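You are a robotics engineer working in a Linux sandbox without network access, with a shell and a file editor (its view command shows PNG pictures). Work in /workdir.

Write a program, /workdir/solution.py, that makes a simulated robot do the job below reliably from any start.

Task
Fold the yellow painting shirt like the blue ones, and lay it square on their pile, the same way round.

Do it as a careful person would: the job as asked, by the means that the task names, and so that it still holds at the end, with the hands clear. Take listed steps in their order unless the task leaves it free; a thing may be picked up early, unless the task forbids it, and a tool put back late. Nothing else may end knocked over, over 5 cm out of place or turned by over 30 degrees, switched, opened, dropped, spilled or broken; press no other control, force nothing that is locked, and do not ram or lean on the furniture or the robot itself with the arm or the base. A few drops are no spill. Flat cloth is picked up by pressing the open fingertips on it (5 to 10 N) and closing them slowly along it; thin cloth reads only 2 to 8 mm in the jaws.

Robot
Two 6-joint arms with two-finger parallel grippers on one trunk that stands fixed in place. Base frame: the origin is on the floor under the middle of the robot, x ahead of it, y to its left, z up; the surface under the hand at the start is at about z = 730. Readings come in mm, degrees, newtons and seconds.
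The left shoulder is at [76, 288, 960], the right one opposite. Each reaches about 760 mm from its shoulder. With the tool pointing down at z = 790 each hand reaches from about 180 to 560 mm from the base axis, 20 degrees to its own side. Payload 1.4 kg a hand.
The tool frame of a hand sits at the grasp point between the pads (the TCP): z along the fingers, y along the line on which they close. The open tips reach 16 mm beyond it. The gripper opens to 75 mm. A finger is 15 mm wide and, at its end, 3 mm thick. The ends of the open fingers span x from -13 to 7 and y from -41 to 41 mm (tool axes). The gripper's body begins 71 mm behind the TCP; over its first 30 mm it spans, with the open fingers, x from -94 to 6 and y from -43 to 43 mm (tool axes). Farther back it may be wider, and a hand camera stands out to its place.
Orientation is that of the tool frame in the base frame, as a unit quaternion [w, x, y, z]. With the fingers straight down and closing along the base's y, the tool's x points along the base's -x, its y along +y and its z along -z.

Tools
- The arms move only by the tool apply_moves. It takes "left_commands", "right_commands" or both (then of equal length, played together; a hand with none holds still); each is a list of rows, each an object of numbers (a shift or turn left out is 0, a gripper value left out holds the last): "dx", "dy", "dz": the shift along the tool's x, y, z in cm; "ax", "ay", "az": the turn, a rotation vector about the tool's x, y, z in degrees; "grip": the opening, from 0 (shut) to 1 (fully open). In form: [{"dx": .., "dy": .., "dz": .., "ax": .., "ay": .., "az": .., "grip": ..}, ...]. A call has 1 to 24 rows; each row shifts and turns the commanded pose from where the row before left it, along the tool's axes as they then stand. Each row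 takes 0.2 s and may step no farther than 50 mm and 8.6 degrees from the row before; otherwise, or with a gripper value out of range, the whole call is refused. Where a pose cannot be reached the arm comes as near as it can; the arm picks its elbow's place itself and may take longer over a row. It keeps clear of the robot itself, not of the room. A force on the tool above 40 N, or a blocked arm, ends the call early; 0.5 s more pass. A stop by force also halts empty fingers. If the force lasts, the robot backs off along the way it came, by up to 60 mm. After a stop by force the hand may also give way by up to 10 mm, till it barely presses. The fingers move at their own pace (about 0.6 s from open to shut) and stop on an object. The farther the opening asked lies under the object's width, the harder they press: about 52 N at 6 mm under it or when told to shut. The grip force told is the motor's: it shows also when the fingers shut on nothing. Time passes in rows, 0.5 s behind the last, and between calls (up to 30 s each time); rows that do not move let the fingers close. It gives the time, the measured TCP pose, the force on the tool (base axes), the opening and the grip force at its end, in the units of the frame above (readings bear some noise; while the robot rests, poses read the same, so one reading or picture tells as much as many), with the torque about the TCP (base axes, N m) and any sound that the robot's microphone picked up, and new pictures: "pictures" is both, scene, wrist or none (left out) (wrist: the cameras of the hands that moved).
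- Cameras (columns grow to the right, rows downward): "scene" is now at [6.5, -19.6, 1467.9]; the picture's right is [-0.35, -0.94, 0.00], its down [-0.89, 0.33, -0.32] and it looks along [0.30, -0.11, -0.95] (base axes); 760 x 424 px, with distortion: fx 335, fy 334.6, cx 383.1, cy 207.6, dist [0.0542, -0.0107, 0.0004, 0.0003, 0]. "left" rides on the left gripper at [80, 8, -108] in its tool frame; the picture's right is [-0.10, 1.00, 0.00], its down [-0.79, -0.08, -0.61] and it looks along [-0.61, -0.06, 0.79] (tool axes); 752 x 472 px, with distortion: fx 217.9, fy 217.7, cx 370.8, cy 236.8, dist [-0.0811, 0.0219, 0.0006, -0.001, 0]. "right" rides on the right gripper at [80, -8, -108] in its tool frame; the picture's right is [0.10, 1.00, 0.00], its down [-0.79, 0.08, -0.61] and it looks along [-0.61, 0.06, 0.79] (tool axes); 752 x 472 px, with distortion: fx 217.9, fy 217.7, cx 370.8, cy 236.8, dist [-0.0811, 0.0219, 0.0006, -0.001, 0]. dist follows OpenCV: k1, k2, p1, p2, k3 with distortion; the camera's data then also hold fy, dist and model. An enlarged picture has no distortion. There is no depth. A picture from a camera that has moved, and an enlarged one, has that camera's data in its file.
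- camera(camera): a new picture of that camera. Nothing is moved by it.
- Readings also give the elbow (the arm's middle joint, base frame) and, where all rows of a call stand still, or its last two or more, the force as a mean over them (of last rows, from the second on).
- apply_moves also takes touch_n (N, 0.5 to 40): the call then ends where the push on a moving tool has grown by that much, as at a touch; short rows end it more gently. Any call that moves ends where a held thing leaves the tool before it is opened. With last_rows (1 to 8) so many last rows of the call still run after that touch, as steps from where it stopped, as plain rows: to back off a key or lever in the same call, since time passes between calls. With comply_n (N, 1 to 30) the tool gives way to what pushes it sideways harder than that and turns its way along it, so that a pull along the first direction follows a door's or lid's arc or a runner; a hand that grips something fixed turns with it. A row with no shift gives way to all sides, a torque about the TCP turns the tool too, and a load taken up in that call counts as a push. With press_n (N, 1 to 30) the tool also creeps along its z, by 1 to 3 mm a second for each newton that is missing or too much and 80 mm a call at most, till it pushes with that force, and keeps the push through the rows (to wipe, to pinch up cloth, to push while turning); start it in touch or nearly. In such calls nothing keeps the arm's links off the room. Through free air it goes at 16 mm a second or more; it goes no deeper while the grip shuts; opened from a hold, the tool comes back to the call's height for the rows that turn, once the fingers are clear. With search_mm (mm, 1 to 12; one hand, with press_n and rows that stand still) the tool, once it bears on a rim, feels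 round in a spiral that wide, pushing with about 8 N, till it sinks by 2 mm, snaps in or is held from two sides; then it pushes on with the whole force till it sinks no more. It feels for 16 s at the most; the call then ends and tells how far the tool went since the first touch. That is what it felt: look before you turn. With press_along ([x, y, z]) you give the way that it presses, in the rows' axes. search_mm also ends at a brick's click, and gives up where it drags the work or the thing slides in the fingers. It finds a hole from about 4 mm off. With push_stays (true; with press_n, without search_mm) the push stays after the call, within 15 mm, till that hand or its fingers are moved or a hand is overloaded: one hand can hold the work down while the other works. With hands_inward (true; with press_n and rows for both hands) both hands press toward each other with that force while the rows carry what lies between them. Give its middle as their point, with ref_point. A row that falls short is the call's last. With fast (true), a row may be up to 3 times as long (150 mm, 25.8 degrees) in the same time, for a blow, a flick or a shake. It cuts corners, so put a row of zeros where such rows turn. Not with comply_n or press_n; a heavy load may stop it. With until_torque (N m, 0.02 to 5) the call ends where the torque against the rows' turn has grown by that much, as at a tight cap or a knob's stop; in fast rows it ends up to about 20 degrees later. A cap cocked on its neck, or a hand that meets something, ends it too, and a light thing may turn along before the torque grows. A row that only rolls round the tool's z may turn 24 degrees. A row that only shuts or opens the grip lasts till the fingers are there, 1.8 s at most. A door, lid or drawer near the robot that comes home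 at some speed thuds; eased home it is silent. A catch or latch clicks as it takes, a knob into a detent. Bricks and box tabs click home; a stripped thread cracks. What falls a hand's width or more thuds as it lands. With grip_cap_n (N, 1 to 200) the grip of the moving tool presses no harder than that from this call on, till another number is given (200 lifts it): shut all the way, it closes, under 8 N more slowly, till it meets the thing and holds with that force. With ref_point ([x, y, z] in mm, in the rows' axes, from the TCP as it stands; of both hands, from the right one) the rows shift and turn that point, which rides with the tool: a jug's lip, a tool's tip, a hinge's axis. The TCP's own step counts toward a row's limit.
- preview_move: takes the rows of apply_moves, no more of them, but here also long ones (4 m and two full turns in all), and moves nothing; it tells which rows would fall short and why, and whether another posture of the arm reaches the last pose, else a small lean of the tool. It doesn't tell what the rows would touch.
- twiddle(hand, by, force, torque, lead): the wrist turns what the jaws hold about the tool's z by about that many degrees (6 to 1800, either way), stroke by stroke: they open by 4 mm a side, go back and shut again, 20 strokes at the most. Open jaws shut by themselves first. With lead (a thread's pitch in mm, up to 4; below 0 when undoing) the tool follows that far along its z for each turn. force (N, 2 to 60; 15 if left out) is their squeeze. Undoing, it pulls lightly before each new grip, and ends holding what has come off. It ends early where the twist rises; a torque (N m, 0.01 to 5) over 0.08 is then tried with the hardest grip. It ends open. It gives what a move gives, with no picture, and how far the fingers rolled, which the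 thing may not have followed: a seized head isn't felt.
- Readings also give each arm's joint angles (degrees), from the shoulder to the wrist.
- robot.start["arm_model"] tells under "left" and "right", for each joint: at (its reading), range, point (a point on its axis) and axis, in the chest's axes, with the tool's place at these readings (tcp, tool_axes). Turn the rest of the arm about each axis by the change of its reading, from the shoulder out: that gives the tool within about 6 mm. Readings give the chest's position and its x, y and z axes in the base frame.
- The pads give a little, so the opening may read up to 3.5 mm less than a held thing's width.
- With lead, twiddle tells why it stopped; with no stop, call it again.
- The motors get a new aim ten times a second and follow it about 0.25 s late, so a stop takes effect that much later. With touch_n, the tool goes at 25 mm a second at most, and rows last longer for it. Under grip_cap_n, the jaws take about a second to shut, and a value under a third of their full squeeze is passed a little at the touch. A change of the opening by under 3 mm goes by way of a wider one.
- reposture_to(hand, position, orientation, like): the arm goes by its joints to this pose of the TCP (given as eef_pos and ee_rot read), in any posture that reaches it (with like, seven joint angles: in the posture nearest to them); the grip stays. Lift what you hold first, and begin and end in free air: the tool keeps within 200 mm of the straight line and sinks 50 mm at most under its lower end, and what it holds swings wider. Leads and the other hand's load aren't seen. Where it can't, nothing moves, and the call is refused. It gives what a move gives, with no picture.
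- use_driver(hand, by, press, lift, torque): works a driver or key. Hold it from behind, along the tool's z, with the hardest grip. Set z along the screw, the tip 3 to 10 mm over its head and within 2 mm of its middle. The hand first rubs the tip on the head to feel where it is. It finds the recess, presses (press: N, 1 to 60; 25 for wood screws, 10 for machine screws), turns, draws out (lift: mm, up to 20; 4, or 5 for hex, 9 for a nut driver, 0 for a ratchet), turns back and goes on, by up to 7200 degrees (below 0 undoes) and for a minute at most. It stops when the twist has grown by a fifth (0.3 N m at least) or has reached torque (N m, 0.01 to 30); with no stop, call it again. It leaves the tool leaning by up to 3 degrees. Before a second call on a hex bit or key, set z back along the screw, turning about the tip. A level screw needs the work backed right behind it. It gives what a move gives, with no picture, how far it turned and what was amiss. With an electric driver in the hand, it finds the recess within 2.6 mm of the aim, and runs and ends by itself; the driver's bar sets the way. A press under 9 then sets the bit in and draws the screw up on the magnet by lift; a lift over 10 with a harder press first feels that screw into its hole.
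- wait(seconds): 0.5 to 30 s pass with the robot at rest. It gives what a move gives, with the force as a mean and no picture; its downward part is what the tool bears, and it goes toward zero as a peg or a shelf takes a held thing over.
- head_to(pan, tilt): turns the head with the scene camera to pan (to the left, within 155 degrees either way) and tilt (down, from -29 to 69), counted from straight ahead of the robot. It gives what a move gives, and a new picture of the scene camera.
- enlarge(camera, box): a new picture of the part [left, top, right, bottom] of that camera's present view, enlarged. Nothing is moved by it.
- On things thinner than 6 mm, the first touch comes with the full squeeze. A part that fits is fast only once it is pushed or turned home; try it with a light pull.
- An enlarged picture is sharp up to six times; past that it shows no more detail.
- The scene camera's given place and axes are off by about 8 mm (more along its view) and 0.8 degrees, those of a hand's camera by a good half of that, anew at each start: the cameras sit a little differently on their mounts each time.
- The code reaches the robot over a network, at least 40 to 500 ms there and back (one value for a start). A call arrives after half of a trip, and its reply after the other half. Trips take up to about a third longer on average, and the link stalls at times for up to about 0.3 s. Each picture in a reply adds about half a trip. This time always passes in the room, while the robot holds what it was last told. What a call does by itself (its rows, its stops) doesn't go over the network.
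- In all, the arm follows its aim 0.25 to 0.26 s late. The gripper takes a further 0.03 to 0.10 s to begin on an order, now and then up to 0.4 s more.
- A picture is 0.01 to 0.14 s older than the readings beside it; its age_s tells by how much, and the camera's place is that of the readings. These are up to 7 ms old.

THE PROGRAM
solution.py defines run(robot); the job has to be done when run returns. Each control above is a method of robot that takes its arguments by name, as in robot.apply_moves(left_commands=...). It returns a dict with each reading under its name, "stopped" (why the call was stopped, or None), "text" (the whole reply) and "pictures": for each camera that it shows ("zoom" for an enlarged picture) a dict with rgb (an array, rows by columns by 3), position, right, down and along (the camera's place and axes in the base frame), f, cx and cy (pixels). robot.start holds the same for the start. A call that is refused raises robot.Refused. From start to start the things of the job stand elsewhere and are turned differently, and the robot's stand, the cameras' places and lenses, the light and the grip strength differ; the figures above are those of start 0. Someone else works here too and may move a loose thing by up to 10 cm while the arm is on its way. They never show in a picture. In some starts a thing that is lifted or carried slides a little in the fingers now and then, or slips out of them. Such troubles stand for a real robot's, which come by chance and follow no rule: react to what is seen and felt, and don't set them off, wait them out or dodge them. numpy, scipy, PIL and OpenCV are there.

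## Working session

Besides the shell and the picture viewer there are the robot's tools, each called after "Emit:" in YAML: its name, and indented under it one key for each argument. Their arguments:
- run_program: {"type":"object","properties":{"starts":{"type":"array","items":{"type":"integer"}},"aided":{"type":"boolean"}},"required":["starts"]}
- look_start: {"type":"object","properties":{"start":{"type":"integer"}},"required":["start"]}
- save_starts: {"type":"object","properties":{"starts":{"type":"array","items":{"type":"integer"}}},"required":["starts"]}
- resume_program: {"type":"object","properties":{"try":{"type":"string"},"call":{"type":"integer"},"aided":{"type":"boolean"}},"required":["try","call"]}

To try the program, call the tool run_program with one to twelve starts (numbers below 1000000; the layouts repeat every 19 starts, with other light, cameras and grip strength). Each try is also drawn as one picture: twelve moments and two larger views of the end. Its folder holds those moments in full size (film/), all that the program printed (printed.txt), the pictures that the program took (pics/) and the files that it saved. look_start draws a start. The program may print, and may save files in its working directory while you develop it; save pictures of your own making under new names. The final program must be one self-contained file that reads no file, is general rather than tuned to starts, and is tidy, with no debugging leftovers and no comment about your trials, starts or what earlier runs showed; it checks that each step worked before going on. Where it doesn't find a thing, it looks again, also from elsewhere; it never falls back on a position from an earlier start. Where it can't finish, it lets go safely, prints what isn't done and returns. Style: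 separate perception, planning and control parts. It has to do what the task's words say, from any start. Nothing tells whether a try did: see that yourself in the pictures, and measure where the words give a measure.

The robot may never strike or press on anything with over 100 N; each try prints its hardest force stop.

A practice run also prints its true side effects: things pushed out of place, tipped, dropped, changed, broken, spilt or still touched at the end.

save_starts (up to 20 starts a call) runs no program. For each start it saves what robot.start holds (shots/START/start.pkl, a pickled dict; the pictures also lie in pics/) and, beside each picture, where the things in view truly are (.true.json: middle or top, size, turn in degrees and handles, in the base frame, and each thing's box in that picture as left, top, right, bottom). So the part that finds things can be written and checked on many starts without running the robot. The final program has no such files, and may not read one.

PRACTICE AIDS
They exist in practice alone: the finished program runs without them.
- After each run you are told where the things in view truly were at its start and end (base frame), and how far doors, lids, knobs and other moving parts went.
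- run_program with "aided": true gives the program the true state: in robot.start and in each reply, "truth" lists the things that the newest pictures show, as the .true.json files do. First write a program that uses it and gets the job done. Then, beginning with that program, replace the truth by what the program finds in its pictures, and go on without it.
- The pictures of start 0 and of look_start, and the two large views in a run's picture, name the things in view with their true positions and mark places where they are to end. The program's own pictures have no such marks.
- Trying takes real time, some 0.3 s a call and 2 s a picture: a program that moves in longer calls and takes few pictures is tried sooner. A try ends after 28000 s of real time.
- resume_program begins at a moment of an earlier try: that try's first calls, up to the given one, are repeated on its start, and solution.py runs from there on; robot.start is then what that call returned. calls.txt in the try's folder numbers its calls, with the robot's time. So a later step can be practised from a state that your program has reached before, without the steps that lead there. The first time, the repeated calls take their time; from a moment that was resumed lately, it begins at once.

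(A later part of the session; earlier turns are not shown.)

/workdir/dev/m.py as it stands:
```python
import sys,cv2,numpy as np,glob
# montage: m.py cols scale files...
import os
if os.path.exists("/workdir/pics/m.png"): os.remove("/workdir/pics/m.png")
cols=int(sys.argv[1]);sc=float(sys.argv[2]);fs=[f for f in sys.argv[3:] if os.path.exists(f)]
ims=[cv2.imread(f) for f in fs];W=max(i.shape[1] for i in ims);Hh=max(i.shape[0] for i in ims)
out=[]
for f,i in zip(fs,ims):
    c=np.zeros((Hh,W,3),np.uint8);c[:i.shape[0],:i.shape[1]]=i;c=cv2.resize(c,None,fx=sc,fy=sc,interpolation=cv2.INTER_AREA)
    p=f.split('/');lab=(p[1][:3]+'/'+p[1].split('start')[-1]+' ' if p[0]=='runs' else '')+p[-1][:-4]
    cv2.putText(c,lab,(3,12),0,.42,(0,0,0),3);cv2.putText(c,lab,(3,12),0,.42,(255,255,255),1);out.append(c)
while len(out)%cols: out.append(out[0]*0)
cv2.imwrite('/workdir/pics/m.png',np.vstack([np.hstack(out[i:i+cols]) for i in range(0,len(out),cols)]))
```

View /workdir/pics/m.png

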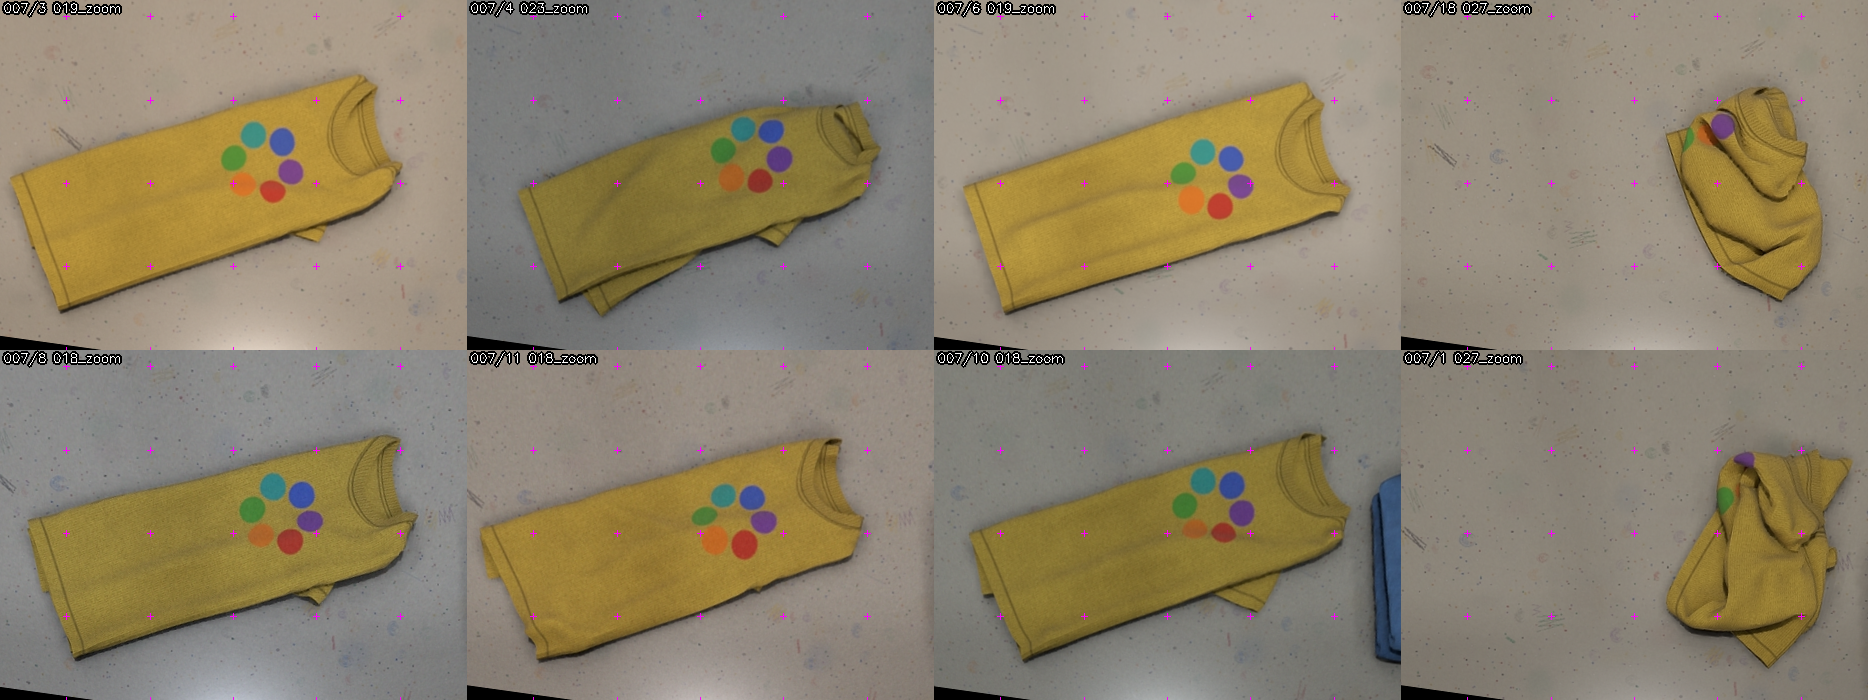

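```bash
cd /workdir && cut -c1-230 runs/007_start18/log.txt | head -30; echo; cut -c1-230 runs/007_start4/log.txt | head -70
```

```text
   5.8 travel  | l [264.5 -41.  781.5] e[-2.  -0.3  1.2] F[-3.   2.1  3. ] w26.3 g0.0 | r [629.8 -77.  780.1] e[ 1.5 -1.2  4.9] F[-11.   -4.9   2.6] w26.6 g0.1
lean [[-15.8  -2.8]] [[34.8  9.4]]
   7.8 touch  | l [268.1 -40.7 748.7] e[ 1.5 -3.5 10.9] F[ 4.4 -6.2  2.9] w26.3 g0.1 | r [638.  -73.1 753.1] e[20.5  6.9 31.8] F[4.1 1.1 4.9] w26.6 g0.1
   8.8 press  | l [267.4 -40.5 747.8] e[ 2.1 -7.8 14.1] F[ 2.7 -1.9  5.6] w26.3 g0.0 | r [636.1 -72.9 752.9] e[32.9 12.8 41.6] F[4.6 2.2 5.1] w26.6 g0.1
  15.8 close  | l [265.7 -39.  746.5] e[ 0.4 -6.3 12.8] F[ 0.9 -1.7  5.6] w0.0 g0.9 | r [635.2 -74.9 752.1] e[32.  10.8 40.8] F[2.9 1.5 5.6] w0.0 g36.7
  18.4 touch  | l [268.2 -41.9 748.2] e[ 1.6 -4.7 10.4] F[ 3.7 -3.1  4.7] w26.0 g0.1 | r [637.2 -71.1 752.8] e[19.7  8.9 31.5] F[-0.2  0.4  8. ] w26.0 g0.1
  19.6 press  | l [268.5 -40.7 747.3] e[  3.9 -10.3  18.4] F[1.1 0.5 8.6] w25.8 g0.1 | r [635.  -72.4 752.3] e[39.  16.1 53.3] F[6.5 2.3 6.7] w26.0 g0.0
  21.8 close  | l [267.4 -39.7 746.2] e[ 2.8 -9.3 17.3] F[-0.2  0.2  5.8] w0.0 g44.6 | r [635.1 -73.3 751.3] e[39.1 15.2 52.3] F[-2.5 -1.1  6.7] w2.0 g55.8
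  23.8 touch  | l [267.4 -40.9 748.3] e[ 0.8 -3.7 10.5] F[ 2.2 -0.6  5. ] w26.0 g0.0
  24.8 press  | l [268.1 -39.6 747.8] e[  4.1 -11.4  23.1] F[ 6.3 -3.9  7.2] w25.8 g0.0
  31.6 close  | l [265.9 -38.2 746. ] e[  1.9 -10.   21.3] F[2.2 0.9 7.9] w0.0 g44.2
  33.0 ease  | l [266.8 -40.2 758.2] e[-0.8  0.3 -2. ] F[-5.9  6.3  2. ] w0.0 g45.2 | r [629.3 -75.  756.7] e[1.  0.8 1.5] F[-5.9 -2.3  0.2] w2.0 g55.3
  37.5 up  | l [ 207.1  164.2 1110.9] e[ 0.3  1.5 -0.2] F[ 0.8  3.7 -2.5] w0.0 g44.7 | r [ 320.9 -203.  1112. ] e[-0.1  0.8 -1.6] F[2.3 1.8 3.8] w1.7 g54.2
      T {'centre': [323.0, -178.0, 886.0], 'top_z': 1101.0, 'own_corners': [[427.0, -51.0, 733.0], [260.0, -212.0, 731.0], [299.0, -260.0, 960.0], [337.0, -238.0, 762.0]], 'lies_open': 0.18, 'neck': [330.0, -249.0, 1022.0]}
  42.7 lay  | l [541.7 260.5 775.6] e[ 1.  -2.1  2.6] F[-9.9  0.7  0.8] w0.0 g44.4 | r [646.4 -96.8 771.8] e[-2.2 -1.3  1.6] F[-4.4 -0.8  1.5] w0.8 g49.3
      T {'centre': [475.0, -127.0, 749.0], 'top_z': 780.0, 'own_corners': [[493.0, -34.0, 732.0], [330.0, -210.0, 732.0], [553.0, -172.0, 733.0], [421.0, -201.0, 733.0]], 'lies_open': 0.27, 'neck': [593.0, -111.0, 731.0]}
  45.5 back1  | l [402.7 221.  892.7] e[ 1.3  1.5 -3.4] F[ 3.3 -0.8  0.3] w0.0 g44.7 | r [ 515.8 -137.   891.6] e[-0.4  1.3 -4.1] F[ 7.1  1.6 -0.3] w0.8 g50.1
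      T {'centre': [459.0, -130.0, 761.0], 'top_z': 880.0, 'own_corners': [[493.0, -33.0, 732.0], [330.0, -210.0, 732.0], [557.0, -170.0, 742.0], [420.0, -201.0, 732.0]], 'lies_open': 0.22, 'neck': [565.0, -126.0, 794.0]}
  49.1 back2  | l [264.6 176.2 765.1] e[1.2 2.8 1.4] F[-0.5  0.4  0.7] w0.0 g44.9 | r [ 383.5 -182.1  765.9] e[9.1 1.9 3.8] F[ 4.9  1.1 -2.6] w0.8 g49.0
      T {'centre': [418.0, -146.0, 752.0], 'top_z': 795.0, 'own_corners': [[481.0, -43.0, 732.0], [306.0, -205.0, 731.0], [522.0, -190.0, 736.0], [396.0, -210.0, 731.0]], 'lies_open': 0.21, 'neck': [471.0, -180.0, 770.0]}
  50.2 open  | l [264.1 175.7 764.6] e[0.7 2.3 0.9] F[0.2 1.3 0. ] w30.0 g0.0 | r [ 380.5 -183.5  764.2] e[6.1 0.5 2.1] F[ 0.5  0.4 -0.1] w29.7 g0.0
  51.5 off  | l [237.5 176.  822.3] e[-0.9  2.6 -1.4] F[ 0.9  1.3 -3.2] w30.0 g0.1 | r [ 350.4 -184.3  821.9] e[ 1.  -0.3 -0.2] F[ 6.7  0.4 -1.4] w29.7 g0.0
  55.7 park  | l [264.6 359.9 979.5] e[-2.4 -0.1 -1.5] F[-2.5 -1.4 -1.2] w37.0 g0.0 | r [ 159.5 -537.9  979.3] e[ 1.  -0.5 -1.7] F[-2.9  6.5 -3.6] w37.8 g0.1
      T {'centre': [421.0, -144.0, 751.0], 'top_z': 792.0, 'own_corners': [[481.0, -43.0, 732.0], [303.0, -204.0, 731.0], [529.0, -186.0, 736.0], [394.0, -210.0, 731.0]], 'lies_open': 0.22, 'neck': [484.0, -173.0, 771.0]}
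  61.5 travel  | l [455.1  52.8 784.4] e[0.5 2.6 2.2] F[-12.7   7.6   0.6] w40.9 g0.1 | r [329.3  -4.5 775.6] e[-0.6 -1.8  0.2] F[-2.2 -5.1  2.6] w40.9 g0.2
lean [[-3.7 -1.6]] [[40.5 17.2]]
  63.4 touch  | l [453.6  52.7 745.6] e[ 2.6 -0.4  7.8] F[ 4.5 -1.6  3.8] w40.9 g0.2 | r [329.3  -3.4 751. ] e[ 5.8  6.7 20.8] F[-8.3 -4.6 16.8] w40.9 g0.5
  64.3 press  | l [453.7  54.  745.7] e[ 7.4 -2.8 19.7] F[ 3.3 -2.2  6.7] w40.9 g0.6 | r [328.3  -4.3 751.8] e[13.3 15.6 22.4] F[-1.7 -1.3 10. ] w40.9 g0.1
  66.1 close STOP stopped in row 4 (right hand): the force on the tool passed its limit at 40 N (the readings are from after the stop); the commanded pose is now the measured one | l [446.5  64.7 745.9] e[ 0.2  7.9 19.9] F[ 0.4 -0
      > stops so far: 1, the hardest at 40 N

   6.7 travel  | l [240.1 -86.8 780.5] e[-0.6  1.1  0.4] F[-5.2  4.7  2. ] w31.5 g0.0 | r [605.1 -74.6 779.2] e[ 1.8 -0.1  2.5] F[-12.9  -6.4   0.6] w31.9 g0.2
lean [[-22.9  -7.3]] [[25.8 10.8]]
   8.9 touch  | l [241.2 -89.2 752.6] e[ 0.3 -5.8 16.4] F[ 2.9 -3.   4.9] w31.5 g0.2 | r [608.2 -73.9 757.3] e[14.4  4.5 32.2] F[3.8 1.4 8. ] w31.9 g0.0
  10.2 press  | l [241.5 -88.1 752.3] e[  1.8 -10.2  17.6] F[ 2.8 -2.3  6.6] w31.5 g0.1 | r [606.1 -74.3 757.2] e[24.9  9.4 36.3] F[4.3 1.3 7.1] w31.9 g0.0
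  17.6 close  | l [239.9 -86.  751.4] e[ 0.2 -8.1 16.7] F[ 2.1 -1.2  4.8] w0.0 g18.7 | r [606.6 -73.  757.4] e[25.4 10.7 36.5] F[-0.7  0.3  6.8] w1.8 g56.8
  20.5 touch  | l [241.3 -88.2 752.4] e[ 0.4 -4.8 16.2] F[ 1.3 -0.3  5.8] w31.0 g0.1
  21.6 press  | l [242. -87. 752.] e[  2.9 -11.8  22.6] F[ 6.4 -6.   4.8] w31.0 g0.0
  24.1 close  | l [239.7 -86.6 751.6] e[  0.6 -11.4  22.2] F[ 1.1 -0.9  6.9] w1.8 g57.3
  25.5 ease  | l [240.7 -88.8 762.2] e[-1.  -1.3  2.4] F[ 3.9 -2.8 -1.1] w1.8 g57.0 | r [605.2 -72.7 760. ] e[1.9 1.8 3.3] F[-11.7  -5.    1.8] w1.8 g57.0
  30.4 up  | l [ 208.3  163.  1111.5] e[1.5 0.3 0.4] F[ 0.9 -0.5  3. ] w1.8 g56.8 | r [ 320.  -202.5 1112.2] e[-1.   1.3 -1.4] F[2.8 0.4 3.2] w1.8 g57.1
      T {'centre': [263.0, -50.0, 958.0], 'top_z': 1116.0, 'own_corners': [[191.0, 131.0, 869.0], [194.0, 153.0, 1040.0], [236.0, -175.0, 965.0], [334.0, -105.0, 765.0]], 'lies_open': 0.23, 'neck': [320.0, -222.0, 985.0]}
  36.0 lay  | l [540.9 259.3 774.8] e[ 0.2 -3.3  1.8] F[-15.2   1.9   0.9] w1.8 g56.8 | r [647.9 -94.8 773.6] e[-0.7  0.7  3.4] F[-4.2 -1.6  2.1] w1.8 g57.2
      T {'centre': [487.0, 12.0, 740.0], 'top_z': 769.0, 'own_corners': [[327.0, 176.0, 732.0], [477.0, 239.0, 736.0], [501.0, -89.0, 752.0], [392.0, -85.0, 731.0]], 'lies_open': 0.7, 'neck': [570.0, -150.0, 732.0]}
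  38.7 back1  | l [420.6 224.3 879.7] e[ 0.2 -1.4 -1.4] F[ 4.6 -0.4  1.7] w1.8 g56.7 | r [ 535.4 -128.9  876.9] e[ 0.1  3.2 -3.8] F[ 9.4  2.9 -0.9] w1.8 g57.4
      T {'centre': [459.0, 6.0, 766.0], 'top_z': 877.0, 'own_corners': [[326.0, 175.0, 732.0], [411.0, 225.0, 800.0], [496.0, -88.0, 743.0], [392.0, -85.0, 731.0]], 'lies_open': 0.45, 'neck': [561.0, -152.0, 752.0]}
  43.0 back2  | l [267.7 172.7 764.3] e[ 4.3 -0.7  0.6] F[-4.3  3.2  2.5] w1.8 g57.3 | r [ 378.5 -180.6  763.7] e[4.1 3.4 1.6] F[1.4 0.3 0. ] w1.8 g57.0
      T {'centre': [392.0, -20.0, 742.0], 'top_z': 765.0, 'own_corners': [[307.0, 177.0, 732.0], [330.0, 194.0, 735.0], [446.0, -111.0, 735.0], [356.0, -86.0, 731.0]], 'lies_open': 0.43, 'neck': [482.0, -189.0, 754.0]}
  44.9 open  | l [266.9 172.4 763.9] e[ 3.5 -1.   0.2] F[ 0.4  0.4 -0.4] w29.7 g0.0 | r [ 376.2 -181.3  762.6] e[1.8 2.7 0.5] F[ 1.4 -0.6 -0.8] w29.7 g0.1
  46.4 off  | l [237.3 175.8 820.6] e[-1.1  2.4 -3.1] F[ 0.8  0.9 -2.2] w29.7 g0.0 | r [ 352.6 -184.4  822.3] e[ 3.2 -0.4  0.2] F[ 3.5  0.2 -1.5] w29.7 g0.1
  50.7 park  | l [267.7 360.5 980. ] e[ 0.7  0.5 -1. ] F[-4.5 -2.2 -2.4] w37.8 g0.1 | r [ 159.2 -536.7  982.6] e[0.7 0.7 1.6] F[ 0.1  4.5 -2.3] w37.8 g0.0
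      T {'centre': [393.0, -19.0, 741.0], 'top_z': 764.0, 'own_corners': [[307.0, 177.0, 732.0], [333.0, 194.0, 735.0], [446.0, -111.0, 735.0], [356.0, -86.0, 731.0]], 'lies_open': 0.43, 'neck': [485.0, -188.0, 752.0]}
  58.2 travel  | l [418.  123.8 833.3] e[-48.7  79.4  51.5] F[-1.6  1.6  2. ] w40.7 g0.1 | r [ 286.  -153.4  832.4] e[ -48.5 -130.5   51.4] F[-4.6 -4.7  0.6] w40.7 g0.1
  60.7 travel  | l [467.6  46.9 785.2] e[0.9 2.5 3.4] F[-8.6  5.3  0.4] w40.7 g0.1 | r [334.1 -23.3 782. ] e[-0.4 -0.4  1. ] F[-5.6 -4.   1.4] w40.7 g0.1
lean [[ 1.6 -3.7]] [[-4.7 11. ]]
  62.8 touch  | l [467.8  43.9 751.6] e[ 5.7 -3.3 14.7] F[ 3.2 -2.1  4.4] w40.7 g0.1 | r [335.5 -22.6 756.7] e[ 5.   4.5 17.6] F[ 1.6  1.8 10.2] w40.7 g0.0
  64.0 press  | l [467.2  44.4 751.7] e[11.2 -6.4 20.8] F[ 5.1 -3.8  5.8] w40.7 g0.0 | r [334.8 -23.4 757.2] e[ 9.6  9.2 14.3] F[2.2 2.8 5.4] w40.7 g0.0
  71.3 close  | l [460.6  44.1 750.6] e[ 4.6 -6.7 19.7] F[ 0.4 -0.4  6.9] w0.0 g43.5 | r [341.2 -18.8 757.7] e[16.  13.8 14.8] F[1.4 1.  4.9] w3.1 g57.0
  74.3 touch  | l [468.2  42.7 750.7] e[ 6.1 -4.5 13.8] F[ 5.4 -3.2  5.5] w40.9 g0.1
  75.6 press  | l [466.8  42.5 750.8] e[ 13.9 -10.1  26.7] F[ 3.6 -3.1  8.5] w40.9 g0.1
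  78.0 close  | l [461.4  42.6 750. ] e[  8.5 -10.   25.9] F[-1.1 -0.2  8.2] w0.0 g43.0
  80.7 touch  | l [467.3  41.8 751.1] e[ 5.2 -5.4 14.2] F[ 4.6 -2.3  5. ] w41.6 g0.0
  82.0 press  | l [466.3  42.7 750.3] e[ 16.5 -11.8  31.7] F[ 4.  -2.5 10.3] w41.6 g0.0
  84.3 close  | l [460.   41.9 749.7] e[ 10.2 -12.6  31.1] F[-0.3 -0.3 10.3] w0.0 g43.8
  85.9 ease  | l [461.9  42.7 759.7] e[-4.8 -1.7 -2.1] F[-3.9  1.4 -0.3] w0.0 g43.6 | r [337.1 -22.  763.3] e[2.6 0.9 2.3] F[ 1.5  2.1 -0.7] w3.1 g57.3
  91.0 lift  | l [523.7 -71.1 988.6] e[3.4 3.8 3.8] F[ 7.2 -6.6  2.6] w0.0 g44.0 | r [ 400.7 -167.6  988.8] e[-3.3 -0.5 -1.6] F[-6.3 -1.7 -4.2] w3.1 g57.2
      T {'centre': [390.0, -149.0, 813.0], 'top_z': 980.0, 'own_corners': [[339.0, 25.0, 740.0], [370.0, -141.0, 767.0], [418.0, -193.0, 814.0], [365.0, -158.0, 731.0]], 'lies_open': 0.2, 'neck': [388.0, -252.0, 762.0]}
  97.0 down  | l [430.   72.6 763.6] e[-2.6 -0.1 -2.2] F[ 6.5 -4.7 -1.6] w0.0 g43.9 | r [311.  -15.9 768.2] e[ 1.1 -3.6  2.2] F[-1.  -4.2  1.9] w3.1 g57.0
  98.3 open  | l [429.7  72.7 763.3] e[-2.9  0.  -2.5] F[ 1.7 -0.7 -0.2] w29.9 g0.1 | r [311.3 -15.2 768. ] e[ 1.4 -2.9  2. ] F[-0.1 -1.2  1.1] w29.9 g0.0
  99.7 off  | l [429.3  73.4 813.1] e[-3.3  0.7 -2.7] F[ 2.5 -2.4 -1. ] w29.9 g0.1 | r [309.7 -16.6 813.5] e[-0.2 -4.3 -2.5] F[ 0.3  0.4 -1.8] w29.9 g0.0
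 106.7 park  | l [310.5 286.8 938.8] e[ 43.5 -73.2 -42.2] F[ 2.8 -0.7  1. ] w37.0 g0.2 | r [ 195.2 -408.7  937.8] e[ 36.7 128.7 -43.2] F[-2.2  3.4 -2.6] w38.1 g0.1
 109.2 park  | l [266.7 359.  979.3] e[-0.3 -1.  -1.7] F[ 0.8 -1.  -1.4] w37.0 g0.2 | r [ 159.5 -537.5  980.7] e[ 1.  -0.1 -0.3] F[-0.4  4.4 -2. ] w38.1 g0.1
      T {'centre': [367.0, -104.0, 752.0], 'top_z': 794.0, 'own_corners': [[325.0, 46.0, 742.0], [350.0, -112.0, 746.0], [409.0, -145.0, 755.0], [356.0, -141.0, 731.0]], 'lies_open': 0.25, 'neck': [392.0, -225.0, 739.0]}
 114.7   | r [353.2  55.9 818.1] e[ 2.3 -0.2  2.7] F[ -8.6 -12.8  -0.5] w53.0 g0.0
 116.7 foot  | r [355.8  59.3 758.5] e[ 4.4  1.9 14.3] F[2.3 3.7 1.6] w52.8 g0.1
 118.4 slide  | r [373.9  22.2 756.9] e[-2.9  5.5 12.7] F[2.5 5.  3.9] w53.0 g0.1
 120.7 close  | r [370.8  27.6 749.4] e[ 3.5 -4.3 11.9] F[ -7.3 -10.4   4.8] w2.4 g56.8
 127.1 carry  | r [ 429.8 -227.1 1020.2] e[ 22.9 254.4  -6. ] F[4.4 1.6 2.1] w2.4 g56.9
 130.4 carry  | r [ 407.5 -477.9 1027.8] e[0.6 3.6 1.6] F[1.2 0.5 1.1] w2.2 g57.0
      T {'centre': [409.0, -420.0, 835.0], 'top_z': 1033.0, 'own_corners': [[387.0, -477.0, 1028.0], [370.0, -523.0, 868.0], [422.0, -371.0, 797.0], [463.0, -345.0, 769.0]], 'lies_open': 0.17, 'neck': [411.0, -349.0, 732.0]}
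 136.0 place  | r [ 226.7 -480.2  806.1] e[ 6.2 -0.8  1.2] F[1.8 0.4 0.7] w2.2 g57.6
      T {'centre': [369.0, -430.0, 779.0], 'top_z': 823.0, 'own_corners': [[210.0, -496.0, 813.0], [362.0, -523.0, 784.0], [416.0, -379.0, 786.0], [460.0, -366.0, 779.0]], 'lies_open': 0.27, 'neck': [414.0, -351.0, 732.0]}
 137.3 open  | r [ 223.6 -479.4  805.2] e[ 3.1 -0.   0.3] F[ 1.5  0.  -0.6] w37.4 g0.0
 138.8 off  | r [ 219.9 -479.3  872.7] e[-0.6  0.1 -2.2] F[ 0.1  1.1 -4.2] w37.4 g0.1
 145.5 park  | l [266.6 359.1 981. ] e[-0.4 -0.9  0. ] F[-0.1  0.8 -1.2] w37.0 g0.0 | r [ 163.7 -532.6  973. ] e[ 5.2  4.8 -8. ] F[-1.3  2.6 -1.5] w37.4 g0.1
 146.9 park  | l [266.6 359.1 981. ] e[-0.4 -0.9  0. ] F[-0.3  0.5 -1.4] w37.0 g0.0 | r [ 159.1 -537.7  981.6] e[ 0.6 -0.3  0.6] F[-0.4  1.8 -1.5] w37.4 g0.0
      T {'centre': [371.0, -430.0, 778.0], 'top_z': 821.0, 'own_corners': [[200.0, -506.0, 800.0], [365.0, -524.0, 785.0], [419.0, -379.0, 784.0], [463.0, -365.0, 775.0]], 'lies_open': 0.28, 'neck': [414.0, -351.0, 732.0]}
```

```bash
cd /workdir && cut -c1-230 runs/007_start3/log.txt | head -70;  F=""; for s in 3 4 6 ; do F="$F $(ls runs/007_start$s/pics/*scene*.png | tail -2) $(ls runs/007_start$s/pics/*zoom*.png | tail -2|head -1)"; done; for s in 8 11 10 ; do F="$F $(ls runs/007_start$s/pics/*scene*.png | tail -1) $(ls runs/007_start$s/pics/*right*.png | tail -1) $(ls runs/007_start$s/pics/*zoom*.png | tail -1)"; done; python3 dev/m.py 3 .7 $F
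```

```text
   6.0 travel  | l [281.5 -72.9 782.1] e[0.  0.1 1.8] F[-5.9  7.9  0.9] w31.3 g0.0 | r [646.4 -83.7 780.3] e[ 1.1 -1.1  6. ] F[-10.4  -3.5   2.6] w31.9 g0.0
lean [[-7.8 -2. ]] [[37.8 13.1]]
   8.1 touch  | l [283.2 -75.4 751.4] e[ 3.6 -6.7 14.5] F[ 3.9 -4.2  5.7] w31.3 g0.4 | r [654.4 -79.2 750.3] e[20.5  7.6 31.3] F[4.2 1.9 5.2] w31.9 g0.1
   9.1 press  | l [283.4 -74.3 752. ] e[  6.2 -11.3  17.7] F[ 2.7 -1.8  5.8] w31.3 g0.1 | r [653.  -80.2 749.8] e[34.2 12.2 44.6] F[3.8 0.9 5.2] w31.9 g0.0
  15.9 close  | l [282.9 -74.  751.1] e[  5.7 -11.   16.8] F[1.2 0.  6. ] w3.1 g57.9 | r [651.7 -79.6 749.3] e[32.9 12.8 44.1] F[2.  0.3 5.3] w2.5 g51.8
  17.1 ease  | l [284.2 -74.2 764.1] e[ 2.7 -1.2  3.8] F[-3.4  4.   0.6] w3.1 g58.4 | r [644.7 -81.2 755. ] e[-0.6  1.4  0.7] F[-13.6  -4.9   1.1] w2.5 g51.9
  21.7 up  | l [ 208.7  160.5 1111.8] e[ 1.9 -2.2  0.7] F[ 3.5 -0.3  3.9] w2.8 g57.8 | r [ 319.7 -201.3 1112.8] e[-1.3  2.5 -0.8] F[3.  3.2 4.7] w2.2 g50.6
      T {'centre': [262.0, -42.0, 994.0], 'top_z': 1120.0, 'own_corners': [[199.0, 179.0, 874.0], [180.0, 162.0, 1052.0], [261.0, -160.0, 954.0], [303.0, -133.0, 779.0]], 'lies_open': 0.16, 'neck': [351.0, -208.0, 1022.0]}
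  26.9 lay  | l [542.3 260.  774.6] e[ 1.6 -2.6  1.6] F[-10.8   0.9   0.3] w2.8 g57.9 | r [645.8 -94.8 770.1] e[-2.8  0.7 -0.1] F[-4.5 -2.5  3. ] w2.2 g50.5
      T {'centre': [510.0, 32.0, 737.0], 'top_z': 770.0, 'own_corners': [[329.0, 220.0, 732.0], [478.0, 258.0, 738.0], [495.0, -96.0, 738.0], [348.0, -133.0, 736.0]], 'lies_open': 0.71, 'neck': [606.0, -143.0, 732.0]}
  29.7 back1  | l [401.4 218.6 894.2] e[ 0.  -0.9 -1.9] F[ 7.5 -1.9  0.8] w2.8 g58.0 | r [ 515.4 -134.3  892.9] e[-0.8  4.  -2.8] F[7.5 3.  0.3] w2.2 g50.5
      T {'centre': [455.0, 19.0, 791.0], 'top_z': 895.0, 'own_corners': [[339.0, 227.0, 732.0], [394.0, 236.0, 816.0], [500.0, -89.0, 735.0], [355.0, -125.0, 736.0]], 'lies_open': 0.34, 'neck': [545.0, -158.0, 804.0]}
  33.2 back2  | l [266.8 173.1 765. ] e[ 3.4 -0.3  1.3] F[0.6 1.5 0.3] w2.8 g58.0 | r [ 375.9 -180.8  762. ] e[ 1.5  3.2 -0.1] F[ 2.2  0.9 -1.7] w2.2 g50.4
      T {'centre': [395.0, -2.0, 738.0], 'top_z': 762.0, 'own_corners': [[337.0, 223.0, 732.0], [318.0, 212.0, 731.0], [488.0, -94.0, 735.0], [343.0, -123.0, 733.0]], 'lies_open': 0.46, 'neck': [456.0, -190.0, 732.0]}
  34.4 open  | l [264.3 174.3 764.1] e[0.9 0.9 0.4] F[-0.2  1.1  0.9] w29.8 g0.1 | r [ 375.  -182.4  761.5] e[ 0.6  1.6 -0.6] F[ 1.  -0.2 -1.1] w30.4 g0.0
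  35.6 off  | l [236.9 175.1 821.6] e[-1.5  1.7 -2.1] F[ 0.6 -0.9 -2.7] w29.8 g0.0 | r [ 350.7 -184.1  821.6] e[ 1.3 -0.1 -0.5] F[ 1.3  0.  -4.4] w30.4 g0.0
  39.7 park  | l [266.8 360.2 980. ] e[-0.2  0.2 -1. ] F[-5.1 -2.5 -4.4] w37.8 g0.1 | r [ 157.2 -537.5  979.9] e[-1.3 -0.1 -1.1] F[-3.   6.2 -3.1] w37.2 g0.0
      T {'centre': [395.0, -3.0, 737.0], 'top_z': 755.0, 'own_corners': [[337.0, 222.0, 732.0], [319.0, 210.0, 731.0], [489.0, -94.0, 735.0], [342.0, -124.0, 731.0]], 'lies_open': 0.47, 'neck': [457.0, -191.0, 732.0]}
  45.2 travel  | l [434.7  55.7 797. ] e[-11.4  21.8  14.8] F[-3.1  1.5  0.4] w40.9 g0.0 | r [306.3 -53.9 792.8] e[-11.3 -45.4  17.4] F[ 2.1  0.6 -1.4] w41.2 g0.0
      > right hand out of reach, approached as far as the arm can: row 18 (row 18: the arm would meet the robot's body; short by 9.0 mm and 8.0 degrees)
lean [[-3.8 -1.3]] [[41.8 13.8]]
  46.1 touch  | l [436.1  54.6 791.4] e[-6.7 17.8 53.7] F[-0.5  0.6  1.4] w40.9 g0.1 | r [306.3 -53.9 792.8] e[ -5.3 -38.3  61.9] F[ 1.3  1.6 -1.1] w41.2 g0.1
      > right hand out of reach, approached as far as the arm can: row 1 (row 1: the arm would meet the robot's body; short by 7.0 mm and 0.0 degrees)
  47.5 press  | l [429.7  58.6 818.4] e[-8.5 17.9 46.7] F[ 7.  -4.6 -0.4] w40.9 g0.1 | r [308.1 -70.2 832.1] e[  4.5 -45.1  59.2] F[ 0.9  1.7 -2.3] w41.2 g0.1
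  49.5 close  | l [427.8  58.6 819.5] e[-10.4  17.9  47.8] F[-2.2  1.5 -0.8] w0.0 g44.5 | r [309.8 -68.8 834.8] e[  6.2 -43.7  61.9] F[ 0.5  1.5 -0.7] w0.0 g41.0
  51.6 touch  | l [436.   53.8 791.9] e[-6.8 17.  54.2] F[1.2 0.  1. ] w41.5 g0.0 | r [307.6 -53.4 796. ] e[ -4.  -37.8  65.1] F[3.6 2.4 0.1] w41.5 g0.1
  52.4 press  | l [431.9  56.3 790.6] e[-4.1 13.7 24. ] F[ 2.9 -1.4 -1.6] w41.5 g0.1 | r [306.8 -55.2 796.9] e[  7.1 -25.3  26.5] F[ 0.  -0.3 -1.7] w41.5 g0.2
      > right hand out of reach, approached as far as the arm can: row 1 (row 1: the arm would meet the robot's body; short by 7.0 mm and 0.0 degrees)
  54.2 close  | l [431.3  56.5 793.2] e[-4.7 13.9 26.6] F[-1.2  0.4 -0.6] w0.0 g44.9 | r [305.4 -56.6 795.7] e[  5.7 -26.7  25.3] F[ 0.1 -0.3 -0.7] w0.0 g40.6
  56.3 touch  | l [442.9  48.3 771.5] e[ 0.1 11.5 33.8] F[ 5.2 -2.9  0.9] w40.9 g0.0 | r [308.3 -35.3 760.7] e[ -3.3 -19.7  29.8] F[0.8 0.1 1.2] w40.9 g0.0
  57.1 press  | l [435.8  54.1 763.5] e[ 2.1  9.5 23. ] F[ 5.5 -3.2 -1.7] w40.9 g0.0 | r [307.4 -37.2 759.7] e[11.7 -2.6 30.2] F[ 0.2 -0.4  2.6] w40.9 g0.1
      > right hand out of reach, approached as far as the arm can: row 1 (row 1: the arm would meet the robot's body; short by 6.0 mm and 0.0 degrees)
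  59.4 close  | l [437.6  52.7 765. ] e[ 3.9  8.1 24.5] F[ 2.3 -1.8 -0.3] w0.0 g44.3 | r [307.1 -37.3 759.5] e[11.4 -2.7 30. ] F[ 0.  -0.4  1.3] w0.0 g44.2
  60.5 ease  | l [450.7  43.6 792.9] e[ 4.6  9.7 30.7] F[-7.4  4.3 -0.9] w0.0 g44.9 | r [334.8 -15.3 781.6] e[17.2 -6.8 26.2] F[-3.3 -4.4  1.2] w0.0 g44.5
  65.2 lift  | l [ 497.4  -79.5 1017. ] e[-14.6   3.2  29.7] F[-12.4   7.8  -5.6] w0.0 g43.7 | r [ 475.  -201.1  957.5] e[ 69.7 -38.5 -28.6] F[-8.9  1.5 -2.3] w0.0 g44.6
      T {'centre': [395.0, -3.0, 737.0], 'top_z': 755.0, 'own_corners': [[337.0, 222.0, 732.0], [319.0, 210.0, 731.0], [489.0, -94.0, 735.0], [342.0, -124.0, 731.0]], 'lies_open': 0.47, 'neck': [457.0, -191.0, 732.0]}
  70.2 down  | l [426.2  69.8 790.8] e[ 2.3  7.3 24.5] F[ 7.2 -3.3 -0.8] w0.0 g44.8 | r [327.9 -17.6 788.4] e[19.1 -8.1 28.1] F[-4.6 -4.4  1.8] w0.0 g44.2
  71.6 open  | l [425.1  68.  790.7] e[ 1.2  5.5 24.4] F[ 7.4 -2.8 -1.9] w30.1 g0.0 | r [328.5 -17.4 788.9] e[19.7 -7.9 28.6] F[-0.3 -0.1 -0.2] w30.1 g0.0
  72.6 off  | l [422.4  69.7 839.9] e[-1.5  7.2 23.6] F[ 2.1 -1.4 -2.4] w30.1 g0.1 | r [341.3 -24.6 833. ] e[ 32.5 -15.1  22.7] F[ 0.   0.5 -3.2] w30.1 g0.0
  78.5 park  | l [270.7 347.9 991.3] e[  3.7 -12.1  10.3] F[-1.8 -2.4 -4.1] w36.9 g0.0 | r [ 233.3 -510.1  960.5] e[ 74.8  27.3 -20.5] F[0.4 0.3 0.4] w36.9 g0.1
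      > right hand out of reach, approached as far as the arm can: row 21 (row 21: joint 4 at its end (1 is at the shoulder); short by 23.0 mm and 4.0 degrees)
      T {'centre': [395.0, -3.0, 737.0], 'top_z': 755.0, 'own_corners': [[337.0, 222.0, 732.0], [319.0, 210.0, 731.0], [489.0, -94.0, 735.0], [342.0, -124.0, 731.0]], 'lies_open': 0.47, 'neck': [457.0, -191.0, 732.0]}
  83.0 travel  | r [318.8  96.6 810.9] e[-50.7  68.2  28.9] F[-5.5 -6.2  2. ] w45.0 g0.1
      > right hand out of reach, approached as far as the arm can: row 16 (row 16: joint 4 at its end (1 is at the shoulder); short by 3.0 mm and 0.0 degrees)
lean [[0. 0.]]
  84.8 touch  | r [303.2  96.4 765.3] e[-63.4  71.2  27.1] F[ 4.3  3.7 -1.4] w45.0 g0.1
  85.6 press  | r [301.5  92.1 775.1] e[-61.3  71.2  27.9] F[4.1 5.6 0.2] w45.0 g0.0
  87.3 close  | r [302.3  93.2 775.9] e[-60.5  72.3  28.7] F[ 0.5  0.8 -0.2] w0.0 g44.4
  89.1 touch  | r [302.5  97.7 764.2] e[-64.1  72.5  26. ] F[ 4.5  4.9 -0.5] w45.3 g0.0
  89.9 press  | r [298.3  91.  768.9] e[-62.6  72.2  28. ] F[ 8.4  9.8 -2.6] w45.3 g0.2
  91.6 close  | r [298.7  90.8 769.4] e[-62.2  72.   28.5] F[-1.2 -1.6 -0.4] w0.0 g42.0
  93.7 touch  | r [302.2  96.3 763.9] e[-64.4  71.1  25.7] F[ 7.2  7.1 -1.6] w45.6 g0.1
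  94.5 press  | r [295.8  89.2 763.8] e[-63.1  72.5  28.4] F[ 8.4 10.5 -3.1] w45.6 g0.0
  96.2 close  | r [295.   87.9 763.9] e[-63.9  71.2  28.5] F[-2.5 -3.3 -0.2] w0.0 g39.0
  97.2 ease  | r [310.7 101.4 792.7] e[-58.8  73.   30.7] F[-6.2 -6.3  0.2] w0.0 g39.5
  98.8 carry  | r [326.   87.7 820.9] e[-129.7  570.3 -205.2] F[ 3.8  5.2 -1.8] w0.0 g39.3
      > right hand out of reach, approached as far as the arm can: row 2 (row 2: joint 4 at its end (1 is at the shoulder); short by 19.0 mm and 0.0 degrees)
 101.4 carry  | r [ 265.3 -114.9  814.3] e[-190.4  367.7 -211.8] F[ 4.   3.6 -1.3] w0.0 g39.0
      T {'centre': [395.0, -3.0, 737.0], 'top_z': 755.0, 'own_corners': [[337.0, 222.0, 732.0], [319.0, 210.0, 732.0], [489.0, -94.0, 735.0], [342.0, -124.0, 731.0]], 'lies_open': 0.47, 'neck': [457.0, -191.0, 732.0]}
 104.6 place  | r [151.6 -74.2 743. ] e[-117.9  406.2  -62.4] F[ 4.7  3.2 -3.4] w0.0 g39.1
      > right hand out of reach, approached as far as the arm can: row 11 (row 11: the arm would meet the robot's body; short by 7.0 mm and 1.0 degrees)
      T {'centre': [395.0, -3.0, 737.0], 'top_z': 755.0, 'own_corners': [[337.0, 222.0, 732.0], [319.0, 210.0, 732.0], [489.0, -94.0, 735.0], [342.0, -124.0, 731.0]], 'lies_open': 0.47, 'neck': [457.0, -191.0, 732.0]}
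 111.1 open  | r [145.3 -73.4 749.8] e[-124.2  407.   -55.6] F[ 7.5 -1.3 -1.9] w23.9 g0.1
 112.4 off STOP stopped in row 3 (right hand): the force on the tool passed its limit at 40 N (the readings are from after the stop) (hand on the robot's body); the commanded pose is now the measured one | r [148.2 -72.7 752.8] e[
      > stops so far: 1, the hardest at 40 N
      > stopped in row 3 (right hand): the force on the tool passed its limit at 40 N (the readings are from after the stop) (hand on the robot's body); the commanded pose is now the measured one
 115.0 park STOP stopped in row 5 (right hand): the force on the tool passed its limit at 42 N (the readings are from after the stop) (hand on the robot's body); the commanded pose is now the measured one | l [271.8 348.2 991.8] e
      > stops so far: 2, the hardest at 42 N
      > stopped in row 5 (right hand): the force on the tool passed its limit at 42 N (the readings are from after the stop) (hand on the robot's body); the commanded pose is now the measured one
      T {'centre': [395.0, -3.0, 737.0], 'top_z': 755.0, 'own_corners': [[337.0, 222.0, 732.0], [319.0, 210.0, 732.0], [489.0, -94.0, 735.0], [342.0, -124.0, 731.0]], 'lies_open': 0.47, 'neck': [457.0, -191.0, 732.0]}
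```

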